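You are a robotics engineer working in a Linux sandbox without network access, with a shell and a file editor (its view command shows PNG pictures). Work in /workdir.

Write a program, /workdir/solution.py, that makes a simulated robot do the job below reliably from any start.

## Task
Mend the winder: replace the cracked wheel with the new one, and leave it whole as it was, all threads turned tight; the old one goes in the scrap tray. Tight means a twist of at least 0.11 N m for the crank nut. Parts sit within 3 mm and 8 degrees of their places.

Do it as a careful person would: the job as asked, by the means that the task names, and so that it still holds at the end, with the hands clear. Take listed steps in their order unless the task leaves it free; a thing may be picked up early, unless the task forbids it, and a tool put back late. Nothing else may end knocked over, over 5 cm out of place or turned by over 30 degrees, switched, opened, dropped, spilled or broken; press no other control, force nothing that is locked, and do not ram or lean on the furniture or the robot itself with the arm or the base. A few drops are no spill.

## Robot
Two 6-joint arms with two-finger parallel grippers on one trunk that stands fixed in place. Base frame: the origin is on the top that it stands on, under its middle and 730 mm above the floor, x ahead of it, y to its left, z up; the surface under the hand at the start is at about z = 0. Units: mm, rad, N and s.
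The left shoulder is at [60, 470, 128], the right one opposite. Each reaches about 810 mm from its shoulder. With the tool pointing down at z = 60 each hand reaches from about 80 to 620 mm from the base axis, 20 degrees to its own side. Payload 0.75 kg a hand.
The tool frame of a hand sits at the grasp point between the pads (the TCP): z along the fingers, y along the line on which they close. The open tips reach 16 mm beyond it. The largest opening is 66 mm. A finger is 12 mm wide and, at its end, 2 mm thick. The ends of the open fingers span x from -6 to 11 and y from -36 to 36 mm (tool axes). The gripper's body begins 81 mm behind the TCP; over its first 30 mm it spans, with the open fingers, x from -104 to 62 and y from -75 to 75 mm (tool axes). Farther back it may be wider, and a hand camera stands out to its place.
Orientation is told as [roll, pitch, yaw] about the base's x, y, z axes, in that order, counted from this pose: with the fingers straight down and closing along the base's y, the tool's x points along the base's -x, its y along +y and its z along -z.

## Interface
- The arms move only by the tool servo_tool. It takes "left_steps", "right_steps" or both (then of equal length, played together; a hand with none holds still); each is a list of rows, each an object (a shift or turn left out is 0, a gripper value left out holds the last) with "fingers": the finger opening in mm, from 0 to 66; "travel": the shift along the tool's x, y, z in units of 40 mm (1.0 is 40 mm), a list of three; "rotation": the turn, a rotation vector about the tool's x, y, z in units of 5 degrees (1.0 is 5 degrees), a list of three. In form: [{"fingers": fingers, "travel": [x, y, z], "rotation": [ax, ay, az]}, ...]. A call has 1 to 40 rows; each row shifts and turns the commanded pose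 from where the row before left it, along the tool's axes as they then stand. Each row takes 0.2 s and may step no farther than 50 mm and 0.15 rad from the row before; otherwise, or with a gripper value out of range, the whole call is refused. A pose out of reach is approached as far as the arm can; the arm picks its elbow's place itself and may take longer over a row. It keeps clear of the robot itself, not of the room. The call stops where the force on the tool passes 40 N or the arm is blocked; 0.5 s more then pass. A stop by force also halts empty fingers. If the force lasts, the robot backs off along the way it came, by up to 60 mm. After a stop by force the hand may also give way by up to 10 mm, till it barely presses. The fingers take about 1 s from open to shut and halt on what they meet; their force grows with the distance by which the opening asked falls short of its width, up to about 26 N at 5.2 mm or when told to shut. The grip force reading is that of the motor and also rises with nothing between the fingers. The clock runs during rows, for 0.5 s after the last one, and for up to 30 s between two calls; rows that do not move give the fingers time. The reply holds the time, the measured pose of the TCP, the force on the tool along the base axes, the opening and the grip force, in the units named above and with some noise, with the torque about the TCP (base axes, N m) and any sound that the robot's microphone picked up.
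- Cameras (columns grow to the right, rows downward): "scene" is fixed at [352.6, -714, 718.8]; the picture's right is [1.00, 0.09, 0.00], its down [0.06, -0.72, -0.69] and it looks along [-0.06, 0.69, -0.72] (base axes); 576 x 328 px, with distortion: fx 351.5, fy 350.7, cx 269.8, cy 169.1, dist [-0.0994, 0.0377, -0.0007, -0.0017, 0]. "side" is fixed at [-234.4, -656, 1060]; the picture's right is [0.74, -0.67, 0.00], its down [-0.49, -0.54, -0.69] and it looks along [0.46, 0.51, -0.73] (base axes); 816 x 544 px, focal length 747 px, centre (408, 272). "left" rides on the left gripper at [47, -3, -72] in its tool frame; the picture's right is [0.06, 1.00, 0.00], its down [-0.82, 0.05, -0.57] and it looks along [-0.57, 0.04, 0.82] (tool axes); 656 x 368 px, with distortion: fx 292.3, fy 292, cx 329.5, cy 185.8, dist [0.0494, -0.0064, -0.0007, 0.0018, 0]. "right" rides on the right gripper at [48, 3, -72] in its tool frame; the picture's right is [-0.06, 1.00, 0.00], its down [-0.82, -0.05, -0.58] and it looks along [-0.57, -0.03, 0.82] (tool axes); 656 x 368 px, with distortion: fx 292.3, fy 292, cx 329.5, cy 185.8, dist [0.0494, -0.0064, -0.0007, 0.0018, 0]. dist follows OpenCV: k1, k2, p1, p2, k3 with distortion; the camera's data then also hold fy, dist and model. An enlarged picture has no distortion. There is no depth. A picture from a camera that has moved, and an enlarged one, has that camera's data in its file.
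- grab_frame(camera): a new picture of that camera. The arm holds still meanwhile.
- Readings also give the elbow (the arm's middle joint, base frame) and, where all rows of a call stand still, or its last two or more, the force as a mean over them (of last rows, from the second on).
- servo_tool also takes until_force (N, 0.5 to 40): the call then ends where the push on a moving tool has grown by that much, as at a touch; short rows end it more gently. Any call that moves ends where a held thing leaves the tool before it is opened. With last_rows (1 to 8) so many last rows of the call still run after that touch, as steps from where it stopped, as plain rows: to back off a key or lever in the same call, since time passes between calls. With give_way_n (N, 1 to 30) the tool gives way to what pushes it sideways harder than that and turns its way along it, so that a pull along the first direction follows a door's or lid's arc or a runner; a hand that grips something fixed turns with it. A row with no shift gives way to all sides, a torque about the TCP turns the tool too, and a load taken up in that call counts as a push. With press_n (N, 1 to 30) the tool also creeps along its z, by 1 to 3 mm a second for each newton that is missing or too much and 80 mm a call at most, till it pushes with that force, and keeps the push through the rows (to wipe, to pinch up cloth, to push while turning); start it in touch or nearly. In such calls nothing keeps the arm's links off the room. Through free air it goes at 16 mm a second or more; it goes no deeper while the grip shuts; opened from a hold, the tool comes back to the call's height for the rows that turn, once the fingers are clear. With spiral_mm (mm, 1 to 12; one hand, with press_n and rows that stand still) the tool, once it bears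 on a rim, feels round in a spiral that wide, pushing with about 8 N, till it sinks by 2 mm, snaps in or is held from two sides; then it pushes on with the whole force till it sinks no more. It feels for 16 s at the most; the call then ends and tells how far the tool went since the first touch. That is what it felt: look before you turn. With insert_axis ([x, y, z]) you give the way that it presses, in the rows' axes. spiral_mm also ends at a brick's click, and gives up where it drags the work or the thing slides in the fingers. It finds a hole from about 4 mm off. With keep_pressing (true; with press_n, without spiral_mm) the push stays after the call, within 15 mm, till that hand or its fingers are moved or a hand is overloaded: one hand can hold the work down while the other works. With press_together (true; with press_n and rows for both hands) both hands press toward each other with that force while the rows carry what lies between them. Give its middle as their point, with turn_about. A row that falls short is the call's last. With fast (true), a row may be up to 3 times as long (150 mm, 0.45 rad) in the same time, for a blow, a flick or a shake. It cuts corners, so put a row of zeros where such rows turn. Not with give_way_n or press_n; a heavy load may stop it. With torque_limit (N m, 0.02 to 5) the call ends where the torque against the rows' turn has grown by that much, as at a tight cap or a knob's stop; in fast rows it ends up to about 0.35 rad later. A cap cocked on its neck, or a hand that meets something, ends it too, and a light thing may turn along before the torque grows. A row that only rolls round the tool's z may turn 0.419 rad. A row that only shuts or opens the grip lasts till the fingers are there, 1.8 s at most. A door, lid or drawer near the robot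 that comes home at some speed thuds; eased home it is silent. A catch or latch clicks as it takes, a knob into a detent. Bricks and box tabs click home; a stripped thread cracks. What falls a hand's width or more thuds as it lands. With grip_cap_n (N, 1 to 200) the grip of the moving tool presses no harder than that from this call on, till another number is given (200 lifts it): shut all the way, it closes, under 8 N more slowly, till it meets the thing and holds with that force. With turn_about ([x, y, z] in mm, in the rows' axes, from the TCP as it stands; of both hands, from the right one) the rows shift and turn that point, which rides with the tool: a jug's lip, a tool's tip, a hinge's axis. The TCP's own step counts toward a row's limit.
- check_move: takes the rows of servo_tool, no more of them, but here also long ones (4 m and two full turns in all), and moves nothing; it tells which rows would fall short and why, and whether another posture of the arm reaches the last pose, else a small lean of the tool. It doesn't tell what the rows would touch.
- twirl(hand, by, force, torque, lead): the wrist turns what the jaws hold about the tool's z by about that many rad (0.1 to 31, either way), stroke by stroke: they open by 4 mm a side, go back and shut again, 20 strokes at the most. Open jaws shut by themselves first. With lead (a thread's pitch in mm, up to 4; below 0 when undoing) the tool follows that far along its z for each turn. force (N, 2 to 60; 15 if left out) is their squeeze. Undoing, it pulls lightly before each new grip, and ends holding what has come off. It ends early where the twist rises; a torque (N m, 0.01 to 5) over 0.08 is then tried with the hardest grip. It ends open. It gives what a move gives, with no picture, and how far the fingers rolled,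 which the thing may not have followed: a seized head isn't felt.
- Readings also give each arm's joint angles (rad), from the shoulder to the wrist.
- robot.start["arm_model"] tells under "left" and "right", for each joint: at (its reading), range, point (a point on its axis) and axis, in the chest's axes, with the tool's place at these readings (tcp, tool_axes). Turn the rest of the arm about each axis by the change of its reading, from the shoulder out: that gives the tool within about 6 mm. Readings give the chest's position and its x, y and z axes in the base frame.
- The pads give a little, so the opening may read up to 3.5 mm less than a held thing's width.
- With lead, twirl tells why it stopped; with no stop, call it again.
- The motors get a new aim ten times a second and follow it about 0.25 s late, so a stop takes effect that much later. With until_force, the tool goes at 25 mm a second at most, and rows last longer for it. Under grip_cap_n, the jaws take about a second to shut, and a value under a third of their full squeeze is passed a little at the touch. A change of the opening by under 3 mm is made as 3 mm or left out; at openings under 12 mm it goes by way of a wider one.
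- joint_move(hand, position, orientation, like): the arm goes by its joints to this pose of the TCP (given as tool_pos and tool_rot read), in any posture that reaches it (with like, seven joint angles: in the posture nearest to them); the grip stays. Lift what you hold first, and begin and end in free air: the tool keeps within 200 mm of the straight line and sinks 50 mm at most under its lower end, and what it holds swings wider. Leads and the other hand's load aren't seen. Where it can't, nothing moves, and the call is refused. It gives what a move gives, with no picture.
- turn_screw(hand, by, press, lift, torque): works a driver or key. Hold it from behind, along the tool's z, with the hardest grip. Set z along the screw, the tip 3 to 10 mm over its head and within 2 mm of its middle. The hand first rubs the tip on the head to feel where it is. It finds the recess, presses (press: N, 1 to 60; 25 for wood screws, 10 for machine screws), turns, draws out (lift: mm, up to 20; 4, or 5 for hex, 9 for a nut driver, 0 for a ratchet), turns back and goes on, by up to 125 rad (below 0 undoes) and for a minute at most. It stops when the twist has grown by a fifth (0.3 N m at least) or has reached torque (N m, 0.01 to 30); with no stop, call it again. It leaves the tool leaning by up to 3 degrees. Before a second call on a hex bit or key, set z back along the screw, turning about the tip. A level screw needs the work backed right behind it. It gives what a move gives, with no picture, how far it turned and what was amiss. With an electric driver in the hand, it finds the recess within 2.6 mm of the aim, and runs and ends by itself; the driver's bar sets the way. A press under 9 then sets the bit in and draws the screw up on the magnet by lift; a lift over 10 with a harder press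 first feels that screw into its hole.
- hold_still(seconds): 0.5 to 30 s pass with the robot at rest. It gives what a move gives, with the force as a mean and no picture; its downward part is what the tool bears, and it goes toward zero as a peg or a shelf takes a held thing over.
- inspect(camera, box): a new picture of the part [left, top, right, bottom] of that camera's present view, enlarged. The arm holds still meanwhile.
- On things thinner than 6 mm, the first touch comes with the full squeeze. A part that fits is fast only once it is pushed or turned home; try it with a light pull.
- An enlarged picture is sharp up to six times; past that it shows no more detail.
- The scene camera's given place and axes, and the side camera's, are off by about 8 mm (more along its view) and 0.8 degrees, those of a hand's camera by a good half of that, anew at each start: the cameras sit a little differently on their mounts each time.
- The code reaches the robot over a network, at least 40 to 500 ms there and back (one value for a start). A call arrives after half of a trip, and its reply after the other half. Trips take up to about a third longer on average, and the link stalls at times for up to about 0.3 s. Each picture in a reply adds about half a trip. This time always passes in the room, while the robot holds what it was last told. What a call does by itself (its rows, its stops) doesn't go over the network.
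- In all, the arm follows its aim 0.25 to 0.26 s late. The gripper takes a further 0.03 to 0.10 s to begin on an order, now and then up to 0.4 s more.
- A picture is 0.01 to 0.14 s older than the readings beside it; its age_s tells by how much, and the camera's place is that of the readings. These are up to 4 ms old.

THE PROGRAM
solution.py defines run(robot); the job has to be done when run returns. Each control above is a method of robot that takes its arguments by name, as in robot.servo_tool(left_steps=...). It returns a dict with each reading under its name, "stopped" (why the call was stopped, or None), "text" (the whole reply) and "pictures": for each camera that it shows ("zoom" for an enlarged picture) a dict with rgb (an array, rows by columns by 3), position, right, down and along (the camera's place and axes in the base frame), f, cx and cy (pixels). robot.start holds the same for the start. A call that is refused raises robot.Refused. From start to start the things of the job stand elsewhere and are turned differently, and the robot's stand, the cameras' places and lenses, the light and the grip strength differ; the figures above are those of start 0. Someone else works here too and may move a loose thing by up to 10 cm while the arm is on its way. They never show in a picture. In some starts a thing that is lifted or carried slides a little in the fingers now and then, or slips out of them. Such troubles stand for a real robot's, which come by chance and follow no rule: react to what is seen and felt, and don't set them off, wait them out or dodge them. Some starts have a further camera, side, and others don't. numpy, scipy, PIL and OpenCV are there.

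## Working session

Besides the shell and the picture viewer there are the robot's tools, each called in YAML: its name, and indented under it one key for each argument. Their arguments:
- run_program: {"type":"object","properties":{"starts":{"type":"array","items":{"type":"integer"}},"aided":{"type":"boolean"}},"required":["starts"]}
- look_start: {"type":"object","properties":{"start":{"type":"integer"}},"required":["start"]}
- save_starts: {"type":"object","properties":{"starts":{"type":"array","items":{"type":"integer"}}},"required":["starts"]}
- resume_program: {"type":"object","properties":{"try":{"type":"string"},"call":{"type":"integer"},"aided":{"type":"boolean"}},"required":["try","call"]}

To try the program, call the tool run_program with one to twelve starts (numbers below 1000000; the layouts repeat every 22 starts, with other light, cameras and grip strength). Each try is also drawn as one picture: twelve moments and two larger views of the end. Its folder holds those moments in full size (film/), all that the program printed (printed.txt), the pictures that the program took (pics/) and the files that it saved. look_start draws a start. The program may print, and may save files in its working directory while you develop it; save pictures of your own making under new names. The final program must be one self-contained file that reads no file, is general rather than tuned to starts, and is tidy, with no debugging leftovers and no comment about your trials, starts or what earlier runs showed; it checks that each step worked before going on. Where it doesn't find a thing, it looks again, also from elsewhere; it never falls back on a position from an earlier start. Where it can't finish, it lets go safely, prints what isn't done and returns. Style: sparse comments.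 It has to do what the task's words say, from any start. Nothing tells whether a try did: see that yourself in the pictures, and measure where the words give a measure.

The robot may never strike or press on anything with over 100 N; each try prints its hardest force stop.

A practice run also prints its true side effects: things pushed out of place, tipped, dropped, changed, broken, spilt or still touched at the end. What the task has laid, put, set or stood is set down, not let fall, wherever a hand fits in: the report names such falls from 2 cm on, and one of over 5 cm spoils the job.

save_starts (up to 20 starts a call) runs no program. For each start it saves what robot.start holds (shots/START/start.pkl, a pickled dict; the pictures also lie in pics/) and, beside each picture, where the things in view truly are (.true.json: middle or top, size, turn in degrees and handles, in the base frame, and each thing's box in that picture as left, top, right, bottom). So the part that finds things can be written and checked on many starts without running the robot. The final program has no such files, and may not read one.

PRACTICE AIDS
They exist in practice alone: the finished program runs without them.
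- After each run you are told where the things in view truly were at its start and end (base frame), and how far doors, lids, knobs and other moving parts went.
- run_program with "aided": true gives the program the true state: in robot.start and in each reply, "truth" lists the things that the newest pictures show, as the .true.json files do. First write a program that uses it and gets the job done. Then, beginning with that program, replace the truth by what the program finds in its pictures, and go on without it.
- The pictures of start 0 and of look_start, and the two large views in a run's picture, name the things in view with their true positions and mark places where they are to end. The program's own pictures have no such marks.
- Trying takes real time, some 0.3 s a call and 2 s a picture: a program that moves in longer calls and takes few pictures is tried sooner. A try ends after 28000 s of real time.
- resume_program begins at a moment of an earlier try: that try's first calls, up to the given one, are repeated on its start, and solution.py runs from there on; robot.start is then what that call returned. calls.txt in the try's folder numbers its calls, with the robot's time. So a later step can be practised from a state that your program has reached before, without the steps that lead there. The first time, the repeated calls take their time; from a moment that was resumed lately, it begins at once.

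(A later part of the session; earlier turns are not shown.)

View /workdir/pics/a.png

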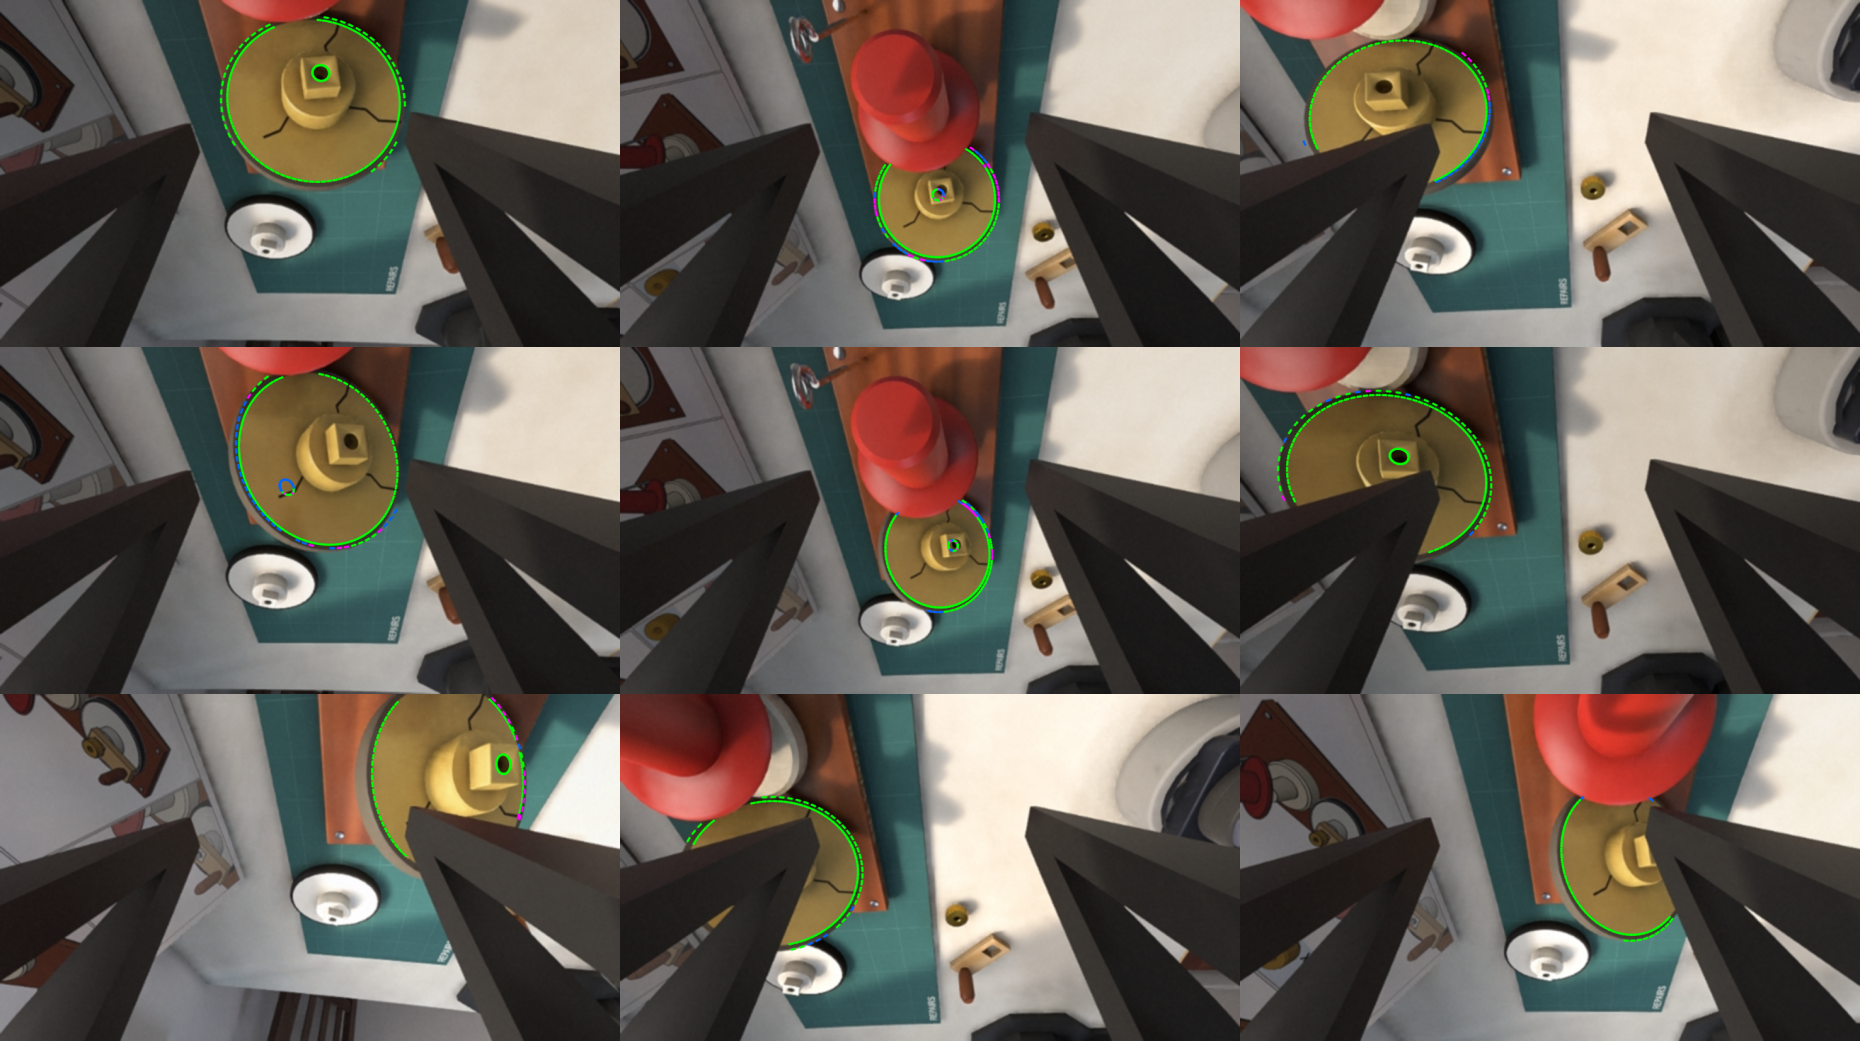

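```bash
cd /workdir; ls; wc -l src/*.py; cat build.sh; diff -r src src_v3
```

```text
__pycache__
build.sh
dev
pics
runs
sheet.py
shots
solution.py
src
src_v1
src_v2
src_v3
start0
summ.py
  102 src/a_geo.py
  217 src/b_models.py
  369 src/c_vision.py
  307 src/d_arm.py
  173 src/e_world.py
  405 src/f_work.py
  456 src/g_job.py
 2029 total
#!/bin/bash
# build.sh [final | resumed-script]
cd /workdir
if [ "$1" = final ]; then cat src/[a-g]_*.py | grep -v '# dev$' > solution.py
elif [ -n "$1" ]; then cat src/[a-g]_*.py dev/wrap.py dev/state.py $1 > solution.py
else cat src/[a-g]_*.py dev/wrap.py > solution.py; fi
python3 -m py_compile solution.py && wc -l solution.py
diff -r src/c_vision.py src_v3/c_vision.py
347,353d346
< def mirrored(wheel):
<     """The other pose (camera frame) in which a wheel's rim looks the same."""
<     face = wheel @ flat(z=12)
<     sight = unit(inv(face)[:3, 3])
<     return face @ pose(R=turn(unit(np.cross([0, 0, 1], sight)) * 2 * np.arccos(sight[2]))) @ flat(z=-12)
< 
< 
diff -r src/f_work.py src_v3/f_work.py
9c9
<     return spread(across, 1, 0.004, 0.1) if on_level_ground else spread(across, 4, 0.08 + tilt(T) / 5, 0.1)
---
>     return spread(across, 1, 0.004, 0.1) if on_level_ground else spread(across, 4, 0.08, 0.1)
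176c176
<             slant, z = (eye[:2] - seen) / (eye[2] - 12), 0
---
>             z = 0
178c178
<                 spot = seen + slant * z
---
>                 spot = seen + (eye[:2] - seen) * z / (eye[2] - 12)
180,186c180,182
<             poses = [self.world.resting(wheel, *spot, 0)]
<             if tilt(poses[0]) > 0.01:
<                 poses.append(flat(*spot, z))
<             if self.off_axle(flat(*(seen + slant * 50))) < 60:
<                 perched = [self.on_winder(z=STUD_TOP - 8) @ pose(R=turn([*tips, 0])) for tips in ring(0.8, 10)[0]]
<                 poses += [self.on_winder(z=wheel.seat), self.world.resting(wheel, *(seen + slant * 55), 0), *perched]
<             yield [(0, T) for T in poses]
---
>             lying = self.world.resting(wheel, *spot, 0)
>             on_axle = [self.on_winder(z=wheel.seat)] * int(self.off_axle(lying) < 25)
>             yield [(0, T) for T in on_axle + [lying] + [flat(*spot, z)] * int(tilt(lying) > 0.01)]
218d213
<         is_small = part in (self.nut, self.crank)
221c216
<         if is_small:
---
>         if part in (self.nut, self.crank):
223,226c218
<         view, scene, last = view or arm.picture(), self.world.scene(arm, part), (part.toppled, part.pose)
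< 
<         def fit(index, T):
<             return best_fit(view, part.stances[index].model, inv(arm.camera()) @ T, leeway(T, across), scene, 9)
---
>         view, scene = view or arm.picture(), self.world.scene(arm, part)
229,231c221,224
<             found = fit(*guess)
<             say('   guess', guess[0], p6(guess[1]), found.count, round(found.share, 2))  # dev
<             return found.share * (min(found.count, 50) if is_small else found.count)
---
>             index, T = guess
>             fit = best_fit(view, part.stances[index].model, inv(arm.camera()) @ T, leeway(T, across), scene, 9)
>             say('   guess', index, p6(T), fit.count, round(fit.share, 2))  # dev
>             return fit.share * min(fit.count, 50)
232a226
>         last = part.toppled, part.pose
234,236d227
<         if not is_small and tilt(T) > 0.3:
<             seen = fit(0, T).pose
<             index, T = max([(0, arm.camera() @ each) for each in (seen, mirrored(seen))], key=merit)
```

```bash
cd /workdir; cat src/a_geo.py src/b_models.py
```

```text
"""Replace the cracked wheel of the ball winder.

Every part is located by laying a 3-D model on the edges in a hand camera's picture.
Looks at the winder also calibrate the arms. Units: mm and rad; a pose is a 4 x 4 matrix.
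"""
from collections import Counter
from dataclasses import dataclass
from itertools import accumulate

import cv2
import numpy as np
from scipy.optimize import linprog
from scipy.spatial.distance import cdist
from scipy.spatial.transform import Rotation


class Trouble(Exception):
    """A step did not work."""


# ---------------------------------------------------------------- geometry

EYE = np.eye(4)
DOWN = np.diag([-1.0, 1.0, -1.0])
QUARTER = np.pi / 2


def turn(vector):
    return cv2.Rodrigues(np.asarray(vector, float))[0]


def axis_angle(R):
    return Rotation.from_matrix(R).as_rotvec()


def pose(p=(0, 0, 0), R=EYE[:3, :3]):
    T = np.eye(4)
    T[:3, :3], T[:3, 3] = R, p
    return T


def flat(x=0, y=0, z=0, yaw=0):
    return pose((x, y, z), turn([0, 0, yaw]))


def inv(T):
    return pose(-T[:3, :3].T @ T[:3, 3], T[:3, :3].T)


def apply(T, points):
    return np.asarray(points, float) @ T[:3, :3].T + T[:3, 3]


def twist(d):
    return pose(d[:3], turn(d[3:]))


def between(A, B):
    D = inv(A) @ B
    return np.r_[D[:3, 3], axis_angle(D[:3, :3])]


def raised(T, height):
    return flat(z=height) @ T


def heading(T):
    return np.arctan2(T[1, 0] - T[0, 1], T[0, 0] + T[1, 1])


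def tilt(T):
    return np.arccos(np.clip(abs(T[2, 2]), 0, 1))


def wrap(angle, period=2 * np.pi):
    return (angle + period / 2) % period - period / 2


def spread(xy, z, tip, yaw):
    return np.diag(np.square([xy, xy, z, tip, tip, yaw]))


def grid(*lines):
    return np.stack(np.meshgrid(*lines), -1).reshape(-1, len(lines))


def cheapest(options, costs):
    """The option whose costs add up to the least; `costs` yields them one by one."""
    best, least = None, np.inf
    for option in options:
        for total in accumulate(costs(option)):
            if total >= least:
                break
        else:
            best, least = option, total
    return best


def unit(v):
    return v / (np.linalg.norm(v, axis=-1, keepdims=True) + 1e-12)


# ---------------------------------------------------------------- models of the things

# A tone is log(R/G), log(B/G) and the log of the brightness relative to the table.
PALETTE = {
    "table": (0, 0, 0), "board": (-0.4, 0, -0.8), "plate": (0.4, -0.3, -0.7),
    "red": (0.9, -0.08, -0.8), "yellow": (0.14, -0.48, -0.2), "wood": (0.18, -0.33, -0.15),
    "brass": (0.25, -0.95, -0.4), "dark": (0, 0, -1.3), "white": (0, 0, 0.1),
    "drum": (0.04, -0.08, -0.2), "blue": (-0.35, 0.35, -0.8),
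}
COLOUR = {name: i for i, name in enumerate(PALETTE)}
TONES = np.array(list(PALETTE.values()), np.float32)
FAR, NEAR = -1, 1
BOARD_TOP, TRAY_FLOOR, HANDLE = 8, 12, 49.5
WHEEL_SEAT, CRANK_SEAT, BOSS_TOP, NUT_SEAT, THREAD_END, STUD_TOP = 30, 58, 68, 69, 75, 80


def ring(radius, count, x=0, y=0):
    angle = (np.arange(count) + 0.5) * 2 * np.pi / count
    outward = np.c_[np.cos(angle), np.sin(angle)]
    return outward * radius + [x, y], outward


def rectangle(half_width, y0, y1, counts, margin):
    corners = np.array([[-half_width, y0], [half_width, y0], [half_width, y1], [-half_width, y1]], float)
    points, outward = [], []
    for i in range(4):
        a, b = corners[i], corners[(i + 1) % 4]
        t = unit(b - a)
        points.append(np.linspace(a + margin * t, b - margin * t, counts[i % 2]))
        outward.append(np.tile([t[1], -t[0]], (counts[i % 2], 1)))
    return np.vstack(points), np.vstack(outward)


def edge_rows(points, outward, tangent, inside, outside=None, side=0, weight=1.0):
    rows = np.zeros((len(points), 13))
    rows[:, :3], rows[:, 3:6], rows[:, 6:9] = points, outward, tangent
    rows[:, 9:] = COLOUR[inside], COLOUR.get(outside, -1), side, weight
    return rows


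class Model:
    """Solids that tell what hides what, and the edges that are sought in pictures."""

    def __init__(self):
        self.solids, self.lines, self.rods = [], [], []

    def box(self, low, high, colour, at=EYE, is_round=False):
        low, high = np.array(low, float), np.array(high, float)
        self.solids.append((at @ pose((low + high) / 2), (high - low) / 2, is_round, COLOUR[colour]))

    def cylinder(self, radius, z0, z1, colour, at=EYE):
        self.box([-radius, -radius, z0], [radius, radius, z1], colour, at, True)

    def outline(self, shape, z, inside, outside=None, side=0, weight=1.0, at=EYE):
        points, outward = shape
        outward = np.c_[outward, np.zeros(len(points))] @ at[:3, :3].T
        points = apply(at, np.c_[points, np.full(len(points), z)])
        self.lines.append(edge_rows(points, outward, np.cross(at[:3, 2], outward), inside, outside, side, weight))

    def rod(self, r0, r1, z0, z1, colour, count, at=EYE):
        self.rods.append((r0, r1, z0, z1, colour, count, at))

    def corners(self):
        return np.vstack([apply(at, grid([-1, 1], [-1, 1], [-1, 1]) * half) for at, half, _, _ in self.solids])

    def moved(self, T):
        m, R = Model(), T[:3, :3].T
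        m.solids = [(T @ at, *rest) for at, *rest in self.solids]
        m.rods = [(*rest, T @ at) for *rest, at in self.rods]
        m.lines = [np.c_[apply(T, r[:, :3]), r[:, 3:6] @ R, r[:, 6:9] @ R, r[:, 9:]] for r in self.lines]
        return m

    def gaps(self, points):
        gaps = []
        for at, half, is_round, _ in self.solids:
            p = np.abs(apply(inv(at), points))
            if is_round:
                p = np.c_[np.hypot(p[:, 0], p[:, 1]), np.zeros(len(p)), p[:, 2]]
            gaps.append(np.linalg.norm(np.maximum(p - half, 0), axis=1))
        return np.array(gaps)

    def distance(self, points):
        return self.gaps(points).min(0)

    def skin(self, count=260):
        """Points spread evenly over the surface, with their normals and colours."""
        corners = self.corners()
        points = np.random.default_rng(0).uniform(corners.min(0) - 1, corners.max(0) + 1, (20000, 3))
        points = points[abs(self.distance(points) - 0.5) < 0.45][:count]
        normals = unit(np.array([self.distance(points + d) - self.distance(points - d) for d in np.eye(3) / 50]).T)
        return points - normals / 2, normals, np.array([solid[3] for solid in self.solids])[self.gaps(points).argmin(0)]

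    def edges(self, eye):
        rows = list(self.lines)
        for r0, r1, z0, z1, colour, count, at in self.rods:
            x, y, z = apply(inv(at), eye)
            cosine = (r0 + (r1 - r0) * (z - z0) / (z1 - z0)) / (np.hypot(x, y) + 1e-9)
            for sign in (1, -1):
                angle = np.arctan2(y, x) + sign * np.arccos(np.clip(cosine, -1, 1))
                out = np.array([np.cos(angle), np.sin(angle), 0])
                a, b = apply(at, [out * r0 + [0, 0, z0], out * r1 + [0, 0, z1]])
                rows.append(edge_rows(np.linspace(a, b, count), at[:3, :3] @ out, unit(b - a), colour,
                                      weight=float(abs(cosine) < 0.7)))
        return np.vstack(rows)


def board_model():
    """The parts board, and the space that the leaflet behind it may take up."""
    m = Model()
    m.box([-110, -440, 0], [110, 340, 8], "board")
    m.box([0, -300, 0], [3, 215, 330], "white", pose((130, 0, 0), turn([0, 0.63, 0])))
    return m


def winder_model(wheel=None):
    """The origin is on the table under the axle; the spindle stands toward -y."""
    m = Model()
    m.box([-65, -175, 12], [65, 75, 25], "plate")
    plate = rectangle(65, -175, 75, (26, 50), 4)
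    m.outline(plate, 25, "plate", side=FAR)
    m.outline(plate, 13.8, "plate", side=NEAR, weight=0.3)
    for x in (-53.1, 53.1):
        for y in (-163, 63.1):
            m.outline(ring(3.85, 12, x, y), 27.2, "white", "plate")
    drum = pose((0, -91.6, 0))
    m.cylinder(36, 26, 44.4, "drum", drum)
    m.cylinder(15, 44, 76, "drum", drum)
    m.outline(ring(36, 60), 44.4, "drum", side=FAR, at=drum)
    spindle = pose((0, -101.9, 81.2), turn([0.52, 0, 0]))
    m.cylinder(41.8, -3, 1, "red", spindle)
    m.cylinder(19, 0, 89, "red", spindle)
    m.outline(ring(41.8, 60), -1, "red", at=spindle)
    m.rod(20.7, 17.05, 11, 84, "red", 14, spindle)
    m.cylinder(3.5, 26, STUD_TOP, "drum")
    m.cylinder(5, 26, 150, "drum", pose((38, -157, 0)))
    if wheel:
        wheel_model(wheel, m, flat(z=WHEEL_SEAT))
    else:
        m.cylinder(16, 26, WHEEL_SEAT, "white")
        m.outline(ring(16, 48), WHEEL_SEAT, "white", "plate", side=FAR)
        m.outline(ring(16, 48), WHEEL_SEAT, "white", "plate", side=NEAR, weight=0.3)
        m.outline(ring(2.1, 16), STUD_TOP, "white", "plate")
    return m


def wheel_model(colour, m=None, at=EYE):
    m = m or Model()
    m.cylinder(55, 0.5, 10.5, "dark", at)
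    m.cylinder(51.1, 0, 12, colour, at)
    m.cylinder(20, 12, 28, colour, at)
    m.box([-9, -9, 28], [9, 9, 38], colour, at)
    m.outline(ring(51.1, 96), 12, colour, "dark", at=at)
    m.outline(ring(55, 64), 10.2, "dark", side=FAR, weight=0.3, at=at)
    if at is EYE:
        m.outline(ring(4.2, 24), 38, colour, colour)
    return m


def crank_model():
    """The origin is under the middle of the square hole; the handle stands toward +y."""
    m = Model()
    for x0, y0, x1, y1 in ((-16, -17, 16, -9.5), (-16, 9.5, 16, 60), (-16, -10, -9.5, 10), (9.5, -10, 16, 10)):
        m.box([x0, y0, 0], [x1, y1, 10], "wood")
    points, outward = rectangle(9.5, -9.5, 9.5, (10, 10), 1.5)
    for shape in (rectangle(16, -17, 60, (14, 30), 2), (points, -outward)):
        m.outline(shape, 9.7, "wood", side=FAR)
        m.outline(shape, 0.3, "wood", side=NEAR)
    handle = pose((0, HANDLE, 0))
    m.cylinder(8.6, 10, 52, "plate", handle)
    m.rod(8.6, 8.6, 18, 42, "plate", 10, handle)
    return m


def nut_model(top=True, underside=False):
    """The underside has a collar."""
    m = Model()
    m.cylinder(12.3, 3, 14, "brass")
    m.cylinder(8.5, 0, 3, "brass")
    rings = [(12.05, 64, 14, 1), (4, 32, 14, 1)] * top + [(12.05, 64, 3, 1), (8.9, 24, 0, 0.2), (4, 32, 0, 1)] * underside
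    for radius, count, z, weight in rings:
        m.outline(ring(radius, count), z, "brass", "brass", weight=weight)
    if top and underside:
        m.rod(12.8, 12.8, 5, 12, "brass", 6)
    return m


def tray_model():
    m = Model()
    m.box([-79, -79, 0], [79, 79, TRAY_FLOOR - BOARD_TOP], "blue")
    for side in range(4):
        m.box([76, -79, 0], [79, 79, 29], "blue", flat(yaw=side * QUARTER))
    return m


def finger_model(gap):
    m = Model()
    for sign in (1, -1):
        for a, b, outward, count in (((6.5, 0, 16), (-0.2, 0, 16), (0, -1, 0), 10),
                                     ((8.47, 2.28, 14.2), (13.85, 15.29, -14), (1, 0, 0), 20),
                                     ((-2.32, 0.15, 14.2), (-12.38, 2.89, -14), (0, -1, 0), 20)):
            a, b = (np.add([a, b], [0, gap / 2, 0])) * [1, sign, 1]
            m.lines.append(edge_rows(np.linspace(a, b, count), np.multiply(outward, [1, sign, 1]),
                                     unit(b - a), "dark", "table"))
    return m


FINGER_OUTLINE = np.array([(8.1, 0, 16), (8.1, 1.5, 16), (14.8, 17.6, -19), (15.5, 110, -19),
                           (-40, 110, -60), (-29, 7, -60), (-1.7, 0, 16)])


def hand_points(gap):
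    finger = np.array([(-2, 1, 15), (7, 1, 15), (-8, 2, 0), (11, 9, 0), (-14, 3, -19), (15, 18, -19),
                       (-28, 8, -55), (20, 35, -55)]) + [0, gap / 2, 0]
    body = grid(np.linspace(-104, 62, 9), np.linspace(-75, 75, 8), [-81, -111])
    return np.vstack([finger, finger * [1, -1, 1], body, grid([40, 68], [-22, 0, 22], [-62])])
```

```bash
cd /workdir; cat src/c_vision.py
```

```text
# ---------------------------------------------------------------- vision

def tone(rgb):
    level = np.log(rgb + 8)
    return np.stack([level[..., 0] - level[..., 1], level[..., 2] - level[..., 1], level.mean(-1)], -1)


class View:
    def __init__(self, picture):
        self.rgb = cv2.GaussianBlur(picture["rgb"].astype(np.float32), (0, 0), 0.7)
        self.size = np.array(self.rgb.shape[1::-1])
        axes = np.array([picture["right"], picture["down"], picture["along"]]).T
        self.told = pose(picture["position"], Rotation.from_matrix(axes).as_matrix())
        self.focal = np.array([picture["f"], picture.get("fy", picture["f"])])
        self.centre = np.array([picture["cx"], picture["cy"]]) - 0.5
        self.dist = np.array(picture.get("dist", np.zeros(5)), float)
        self.clear = np.ones(self.rgb.shape[:2], np.float32)
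        self.tones = tone(cv2.GaussianBlur(self.rgb, (0, 0), 0.8))
        self.tones[..., 2] -= np.percentile(self.tones[..., 2], 92)

    def project(self, points):
        n = points[..., :2] / np.maximum(points[..., 2:], 1e-3)
        if self.dist.any():
            k1, k2, p1, p2 = self.dist[:4]
            x, y = n[..., 0], n[..., 1]
            r = np.minimum(x * x + y * y, 3)
            gain = 1 + k1 * r + k2 * r * r
            n = np.stack([x * gain + 2 * p1 * x * y + p2 * (r + 2 * x * x),
                          y * gain + p1 * (r + 2 * y * y) + 2 * p2 * x * y], -1)
        return n * self.focal + self.centre

    def rays(self, pixels):
        rays = np.c_[(pixels - self.centre) / self.focal, np.ones(len(pixels))]
        for _ in range(5 if self.dist.any() else 0):
            rays[:, :2] += (pixels - self.project(rays)) / self.focal
        return rays

    def hide(self, corners):
        points = np.vstack([np.linspace(a, b, 8) for a, b in zip(corners, np.roll(corners, -1, 0))])
        cover = np.zeros(self.clear.shape, np.uint8)
        cv2.fillPoly(cover, [np.clip(self.project(points), -9999, 9999).round().astype(np.int32)], 1)
        self.clear *= 1 - cv2.dilate(cover, np.ones((11, 11)))

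    def hide_fingers(self, mount, gap):
        for sign in (1, -1):
            self.hide(apply(inv(mount), (FINGER_OUTLINE + [0, gap / 2, 0]) * [1, sign, 1]))

    def from_above(self, at, half_size, step):
        """The tones on the x-y plane of `at` (camera frame), and where that plane is seen."""
        line = np.arange(-round(half_size / step), round(half_size / step) + 1) * step
        points = apply(at, np.stack([*np.meshgrid(line, line), np.zeros((len(line),) * 2)], -1))
        pixels = np.clip(self.project(points), -99, 9999)
        return sample(self.tones, pixels), sample(self.clear, pixels) * (points[..., 2] > 10), line


def sample(image, pixels):
    pixels = pixels.astype(np.float32)
    return cv2.remap(image, pixels[..., 0], pixels[..., 1], cv2.INTER_LINEAR)


def likeness(tones, colour):
    """How well the hue matches, from 0 to 1."""
    hue = np.array(PALETTE[colour][:2], np.float32)
    size = np.linalg.norm(hue)
    if size < 0.1:
        return np.exp(-np.square(tones[..., :2] / 0.16).sum(-1) / 2)
    along = tones[..., :2] @ hue / size
    across = tones[..., 0] * hue[1] / size - tones[..., 1] * hue[0] / size
    return np.clip(along / size * 3 - 1, 0, 1) * np.exp(-np.square(across / (0.06 + 0.16 * size)) / 2)


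def cast(scene, rays):
    """Depth and colour of what each ray meets; a scene is a list of (model, pose in the camera)."""
    depth, colour = np.full(len(rays), np.inf), np.full(len(rays), COLOUR["table"])
    for model, T in scene:
        for at, half, is_round, paint in model.solids:
            M = inv(T @ at)
            eye, d = M[:3, 3], rays @ M[:3, :3].T
            d[np.abs(d) < 1e-9] = 1e-9
            a, b = (-half - eye) / d, (half - eye) / d
            enter, leave = np.minimum(a, b).max(1), np.maximum(a, b).min(1)
            if is_round:
                A, B = np.square(d[:, :2]).sum(1), d[:, :2] @ eye[:2]
                root = np.sqrt(np.maximum(B * B - A * (eye[:2] @ eye[:2] - half[0] ** 2), 0))
                enter, leave = np.maximum(enter, (-B - root) / A), np.minimum(leave, (root - B) / A)
            hit = (enter < leave) & (enter > 0) & (enter < depth)
            depth[hit], colour[hit] = enter[hit], paint
    return depth, colour


def surface(scene, points):
    """The height of what lies uppermost at each (x, y); here the scene's poses are in the base frame."""
    far = 1e6
    to_eye = inv(pose((0, 0, far), DOWN))
    rays = apply(to_eye, np.c_[points, np.zeros(len(points))]) / far
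    return np.maximum(far - cast([(model, to_eye @ T) for model, T in scene], rays)[0], 0)


class Relief:
    """A map of the heights round a place, with thin things left out."""

    def __init__(self, scene, centre):
        line = np.arange(-250, 251, 2.5)
        self.corner = centre + line[0]
        heights = surface(scene, centre + grid(line, line)).reshape(len(line), -1).astype(np.float32)
        self.heights = cv2.erode(heights, np.ones((3, 3)))

    def under(self, points):
        cell = np.clip((points[..., :2] - self.corner) / 2.5 + 0.5, 0, len(self.heights) - 1).astype(int)
        return self.heights[cell[..., 1], cell[..., 0]]

    def lay(self, points, places):
        """Poses that just touch the ground, given (x, y, yaw, tip about x, tip about y) of the points' middle."""
        poses = np.tile(EYE, (len(places), 1, 1))
        poses[:, :3, :3] = Rotation.from_euler("zxy", places[:, 2:]).as_matrix()
        poses[:, :2, 3] = places[:, :2] - poses[:, :2, :3] @ points.mean(0)
        points = points @ poses[:, :3, :3].transpose(0, 2, 1) + poses[:, None, :3, 3]
        poses[:, 2, 3] = (self.under(points) - points[..., 2]).max(1)
        return poses

    def ways_to_lie(self, stance, place):
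        """Level; and where there is a step in the ground, also as given and propped up on that step."""
        T = self.lay(stance.skin[0], place[None])[0]
        sole = apply(T, stance.sole)[:, :2]
        offsets = sole - sole.mean(0)
        near = self.under(np.vstack([sole, sole + 10 * unit(offsets)])).reshape(2, -1)
        poses = [flat(*T[:2, 3], z, heading(T)) for z in {near[0].max(), near.min()}]
        if np.ptp(near) > 1:
            uphill = unit((near - near.mean()).sum(0) @ offsets)
            tips = np.arcsin(min(1.25 * np.ptp(near) / np.ptp(offsets @ uphill), 0.8)) * uphill[::-1] * [1, -1]
            poses += [T, self.lay(stance.skin[0], np.r_[place[:3], tips][None])[0]]
        return poses


def visible_edges(view, model, T, others):
    rows = model.edges(inv(T)[:3, 3])
    points, outward = apply(T, rows[:, :3]), rows[:, 3:6] @ T[:3, :3].T
    pixels = view.project(points)
    tangent = unit(view.project(points + 0.1 * rows[:, 6:9] @ T[:3, :3].T) - pixels)
    normal = tangent[:, ::-1] * [1, -1]
    normal *= np.sign(((view.project(points + 0.1 * outward) - pixels) * normal).sum(1))[:, None]
    keep = (points[:, 2] > 20) & (pixels > 5).all(1) & (pixels < view.size - 6).all(1)
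    upward = np.cross(rows[:, 3:6], rows[:, 6:9]) @ T[:3, :3].T
    keep &= (rows[:, 11] * (outward * points).sum(1) * (upward * points).sum(1) >= 0) & (rows[:, 12] > 0)
    pixels = np.clip(pixels, 0, view.size)
    keep &= sample(view.clear, pixels[None])[0] > 0.5
    scene = [(model, T), *others]
    probe = max(3, 1.0 * view.focal[0] / np.median(points[:, 2]))
    inner_depth, _ = cast(scene, view.rays(pixels - probe * normal))
    outer_depth, behind = cast(scene, view.rays(pixels + probe * normal))
    keep &= np.minimum(inner_depth, outer_depth) > points[:, 2] * (1 - 4 * probe / view.focal[0]) - 3
    step = TONES[np.where(rows[:, 10] < 0, behind, rows[:, 10]).astype(int)] - TONES[rows[:, 9].astype(int)]
    contrast = step * [1, 1, 0.12]
    strength = (contrast * step).sum(1)
    shiny = rows[:, 9] == rows[:, 10]
    keep &= shiny | (strength > 0.015)
    return rows[keep], pixels[keep], normal[keep], contrast[keep] / (strength[keep, None] + 1e-9)


def seek_edges(view, pixels, normal, contrast, reach):
    """How far along each normal the expected step in tone (any step, if none is given) lies."""
    offsets = np.arange(-reach - 3, reach + 3.01, 0.5)
    line = pixels[:, None] + offsets[None, :, None] * normal[:, None]
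    sideways = (normal[:, ::-1] * [1, -1])[:, None]
    profile = sum(sample(view.rgb, line + k * sideways) for k in (-1.2, 0, 1.2)) / 3
    tones = tone(profile)
    step = (tones[:, 9:-3] + tones[:, 10:-2] - tones[:, 2:-10] - tones[:, 3:-9]) / 2
    rise = np.where(contrast.any(1, keepdims=True), (step * contrast[:, None]).sum(-1),
                    np.linalg.norm(step * [2.5, 2.5, 2], axis=-1))
    offsets = offsets[6:-6]
    peak = np.zeros(rise.shape, bool)
    peak[:, 1:-1] = (rise[:, 1:-1] >= rise[:, :-2]) & (rise[:, 1:-1] >= rise[:, 2:])
    score = peak * np.minimum(rise, 1) * (1 - 0.5 * (offsets / reach) ** 2)
    i, j = np.arange(len(pixels)), score.argmax(1)
    ramp = profile[i[:, None], j[:, None] + np.arange(13)]
    first = ramp[:, :2].mean(1, keepdims=True)
    change = ramp[:, -2:].mean(1, keepdims=True) - first
    part = np.clip(((ramp - first) * change).sum(-1) / (np.square(change).sum(-1) + 1e-6), 0, 1)
    return offsets[j] + np.clip((0.5 - part).sum(1) / 2, -1.5, 1.5), (score[i, j] > 0) & (rise[i, j] > 0.25)


@dataclass
class Fit:
    pose: np.ndarray
    cov: np.ndarray
    count: int = 0
    share: float = 0.0


def fit_edges(view, model, expected, cov, others=(), start=None, reach=5):
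    """The model's pose in the camera that best suits both its edges and what was expected."""
    T = expected if start is None else start
    reach = max(reach * view.focal[0] / np.linalg.norm(T[:3, 3]), 8)
    prior = np.linalg.inv(cov)
    nudges = [(twist(axis * h), h) for axis, h in zip(np.eye(6), [1e-2] * 3 + [1e-4] * 3)]
    for span in [r for r in (40, 28, 20, 12, 8, 5) if r <= reach] + [3.5, 3]:
        rows, pixels, normal, contrast = visible_edges(view, model, T, others)
        if len(rows) < 12:
            return Fit(expected, cov)
        offset, found = seek_edges(view, pixels, normal, contrast, span)
        goal = pixels + offset[:, None] * normal

        def misses(at):
            return ((goal - view.project(apply(at, rows[:, :3]))) * normal).sum(1)

        for i in range(4):
            miss = misses(T)
            slope = np.stack([(miss - misses(T @ nudge)) / h for nudge, h in nudges], 1)
            scale = max(span / (2 + i), 0.8)
            weight = found * rows[:, 12] / (1 + (miss / scale) ** 2) ** 2 / (1.5 * scale) ** 2
            information = slope.T @ (slope * weight[:, None]) + prior
            T = T @ twist(np.linalg.solve(information, slope.T @ (weight * miss) - prior @ between(expected, T)))
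    good = found & (np.abs(miss) < 1.3 + view.focal[0] / 1500)
    return Fit(T, np.linalg.inv(information), int(good.sum()), float(np.average(good, weights=rows[:, 12])))


def best_fit(view, model, expected, cov, others, reach, starts=()):
    """Fit from the expected pose; unless that is plainly right, from other starts as well."""
    fits = []
    for start in [*starts, expected] + [expected @ flat(*xy) for xy in ring(0.8 * reach, 5)[0]]:
        fits.append(fit_edges(view, model, expected, cov, others, start, reach))
        if fits[-1].share > 0.85:
            break
    return max(fits, key=lambda fit: fit.count * fit.share)


def match_patterns(views, patterns, centre, half_size, yaws, step=2.5, count=3):
    """The best places (x, y, yaw) for flat patterns of tone, seen in (view, camera pose) pairs."""
    scores = 0
    for view, camera in views:
        for height, size, feature, shape in patterns:
            tones, seen, line = view.from_above(inv(camera) @ flat(*centre, height), half_size + size, step)
            image = (feature(tones) * seen).astype(np.float32)
            n = round(size / step)
            x, y = np.meshgrid(*[np.arange(-n, n + 1) * step] * 2)
            layers = []
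            for yaw in yaws:
                kernel = shape(x * np.cos(yaw) + y * np.sin(yaw), y * np.cos(yaw) - x * np.sin(yaw)).astype(np.float32)
                kernel /= np.where(kernel < 0, max(-kernel[kernel < 0].sum(), 1), kernel[kernel > 0].sum())
                layers.append(cv2.filter2D(image, -1, kernel))
            middle, m = len(line) // 2, int(half_size / step)
            scores = scores + np.array(layers)[:, middle - m:middle + m + 1, middle - m:middle + m + 1]
    line = np.arange(-m, m + 1) * step
    places = []
    for _ in range(count):
        k, i, j = np.unravel_index(scores.argmax(), scores.shape)
        places.append((scores[k, i, j], centre[0] + line[j], centre[1] + line[i], yaws[k]))
        scores[:, max(i - 8, 0):i + 9, max(j - 8, 0):j + 9] = -9
    return places


def colour_gains(view, scene):
    """For each pixel and colour: how much better that colour explains it than what is known to stand there."""
    pixels = grid(*[np.arange(1, n, 3) for n in view.size])
    known = cast(scene, view.rays(pixels))[1].astype(np.uint8).reshape(len(np.unique(pixels[:, 1])), -1)
    known = cv2.resize(known, tuple(view.size), interpolation=cv2.INTER_NEAREST)
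    like = [likeness(view.tones, colour) for colour in PALETTE]
    explained = np.max([cv2.dilate(np.uint8(known == i), np.ones((5, 5))) * each for i, each in enumerate(like)], 0)
    return [((each - np.maximum(explained, 0.35)) * view.clear).astype(np.float32) for each in like]


def colour_score(view, gains, skin, poses):
    """How much of the picture a part with this skin would explain in each of the poses (camera frame)."""
    points, normals, colours = skin
    R = poses[:, :3, :3].transpose(0, 2, 1)
    seen = points @ R + poses[:, None, :3, 3]
    area = np.maximum(-(normals @ R * unit(seen)).sum(-1), 0) / np.square(seen).sum(-1)
    pixels = np.clip(view.project(seen), -9, 9999)
    return sum((area[:, colours == c] * sample(gains[c], pixels[:, colours == c])).sum(1)
               for c in np.unique(colours)) / len(points) * 4


def search(score, centre, span, step):
    """The best score and the numbers that give it, found by an ever narrower random search."""
    random = np.random.default_rng(0)
    crowd = centre + random.uniform(-1, 1, (3000, len(span))) * span
    for scale in np.geomspace(1, 0.12, 10):
        best = crowd[np.argsort(-score(crowd))[:40]]
        crowd = np.vstack([best, np.repeat(best, 10, 0) + random.normal(size=(400, len(span))) * step * scale])
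    return score(best[:1])[0], best[0]


def disc(inner, outer, gap=3):
    return lambda x, y: 1.0 * (np.hypot(x, y) < inner) - (abs(np.hypot(x, y) - (inner + gap + outer) / 2)
                                                         < (outer - inner - gap) / 2)


def slab(half_width, y0, y1, border):
    def shape(x, y):
        beyond = np.maximum(abs(x) - half_width, np.maximum(y0 - y, y - y1))
        return 1.0 * (beyond < 0) - ((beyond > 3) & (beyond < border))
    return shape


def rim(inner, outer):
    return lambda x, y: 1.0 * (abs(np.hypot(x, y) - (inner + outer) / 2) < (outer - inner) / 2) - (
        abs(np.hypot(x, y) - inner + 8) < 5)


def hue_of(*colours):
    return lambda tones: np.max([likeness(tones, colour) for colour in colours], 0)


def blueness(tones):
    return likeness(tones, "blue") - np.maximum(hue_of("board", "plate")(tones), brightness(tones)) / 2


def off_board(tones):
    return -likeness(tones, "board")


def darkness(tones):
    return np.clip(-tones[..., 2], 0, 1.5)


def brightness(tones):
    return likeness(tones, "white") * np.clip(1 + tones[..., 2], 0, 1)


def zoom_box(lens, points, margin=14):
    pixels = lens.project(points)
    low, high = pixels.min(0) - margin, pixels.max(0) + margin
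    half = np.maximum((high - low) / 2, [90, 50])
    half = np.minimum(np.maximum(half, half[::-1] * [1.2, 0.56]), lens.size / 2)
    middle = np.clip((low + high) / 2, half, lens.size - half)
    return np.r_[middle - half, middle + half].round()


def boss_yaw(view, wheel):
    """How far the square boss is turned in the wheel's frame (camera pose), and how clear that is."""
    step = 0.15
    tones, seen, line = view.from_above(wheel @ flat(z=37.7), 14, step)
    image = cv2.GaussianBlur(tones[..., 2], (0, 0), 1.2)
    gx, gy = cv2.Scharr(image, -1, 1, 0) * seen, cv2.Scharr(image, -1, 0, 1) * seen
    yaws = np.radians(np.arange(0, 360))
    out = np.c_[np.cos(yaws), np.sin(yaws)]
    sides = []
    for half in np.arange(8, 10.1, 0.25):
        points = half * out[:, None] + np.linspace(-7, 7, 29)[None, :, None] * (out[:, ::-1] * [-1, 1])[:, None]
        pixels = (points - line[0]) / step
        sides.append(np.abs(np.median(sample(gx, pixels) * out[:, :1] + sample(gy, pixels) * out[:, 1:], 1)))
    score = np.sqrt(np.max(sides, 0)).reshape(4, 90).sum(0)
    score = score + np.roll(score, 1) + np.roll(score, -1)
    return wrap(yaws[score.argmax()], np.pi / 2), score.max() / (np.median(score) + 1e-9)


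def mirrored(wheel):
    """The other pose (camera frame) in which a wheel's rim looks the same."""
    face = wheel @ flat(z=12)
    sight = unit(inv(face)[:3, 3])
    return face @ pose(R=turn(unit(np.cross([0, 0, 1], sight)) * 2 * np.arccos(sight[2]))) @ flat(z=-12)


def is_reversed(view, nut):
    """Whether the nut (camera pose) shows a collar where its top should be, or a smooth face for its underside."""
    eye = unit(inv(nut)[:3, 3] - [0, 0, 7])
    radii, roughness = np.arange(5.6, 11, 0.1), []
    spokes = ring(1, 90)[0][:, None] * radii[:, None]
    for z in (11, 14) if eye[2] > 0 else (0, 3):
        pixels = view.project(apply(nut, np.dstack([spokes, np.full(spokes.shape[:2], z)])))
        clear = sample(view.clear, pixels).min(1) > 0.5
        if abs(eye[2]) < 0.4 or clear.mean() < 0.5:
            return False
        level = cv2.blur(np.log(sample(view.rgb, pixels)[clear, :, :2] + 8).mean(-1), (1, 5))
        roughness.append(np.percentile(np.sqrt(np.polyfit(radii, level.T, 2, full=True)[1] / len(radii)), 70))
    say('roughness', np.round(roughness, 3) * 1e3, eye)  # dev
    return (min(roughness) > 0.021) == (eye[2] > 0)
```

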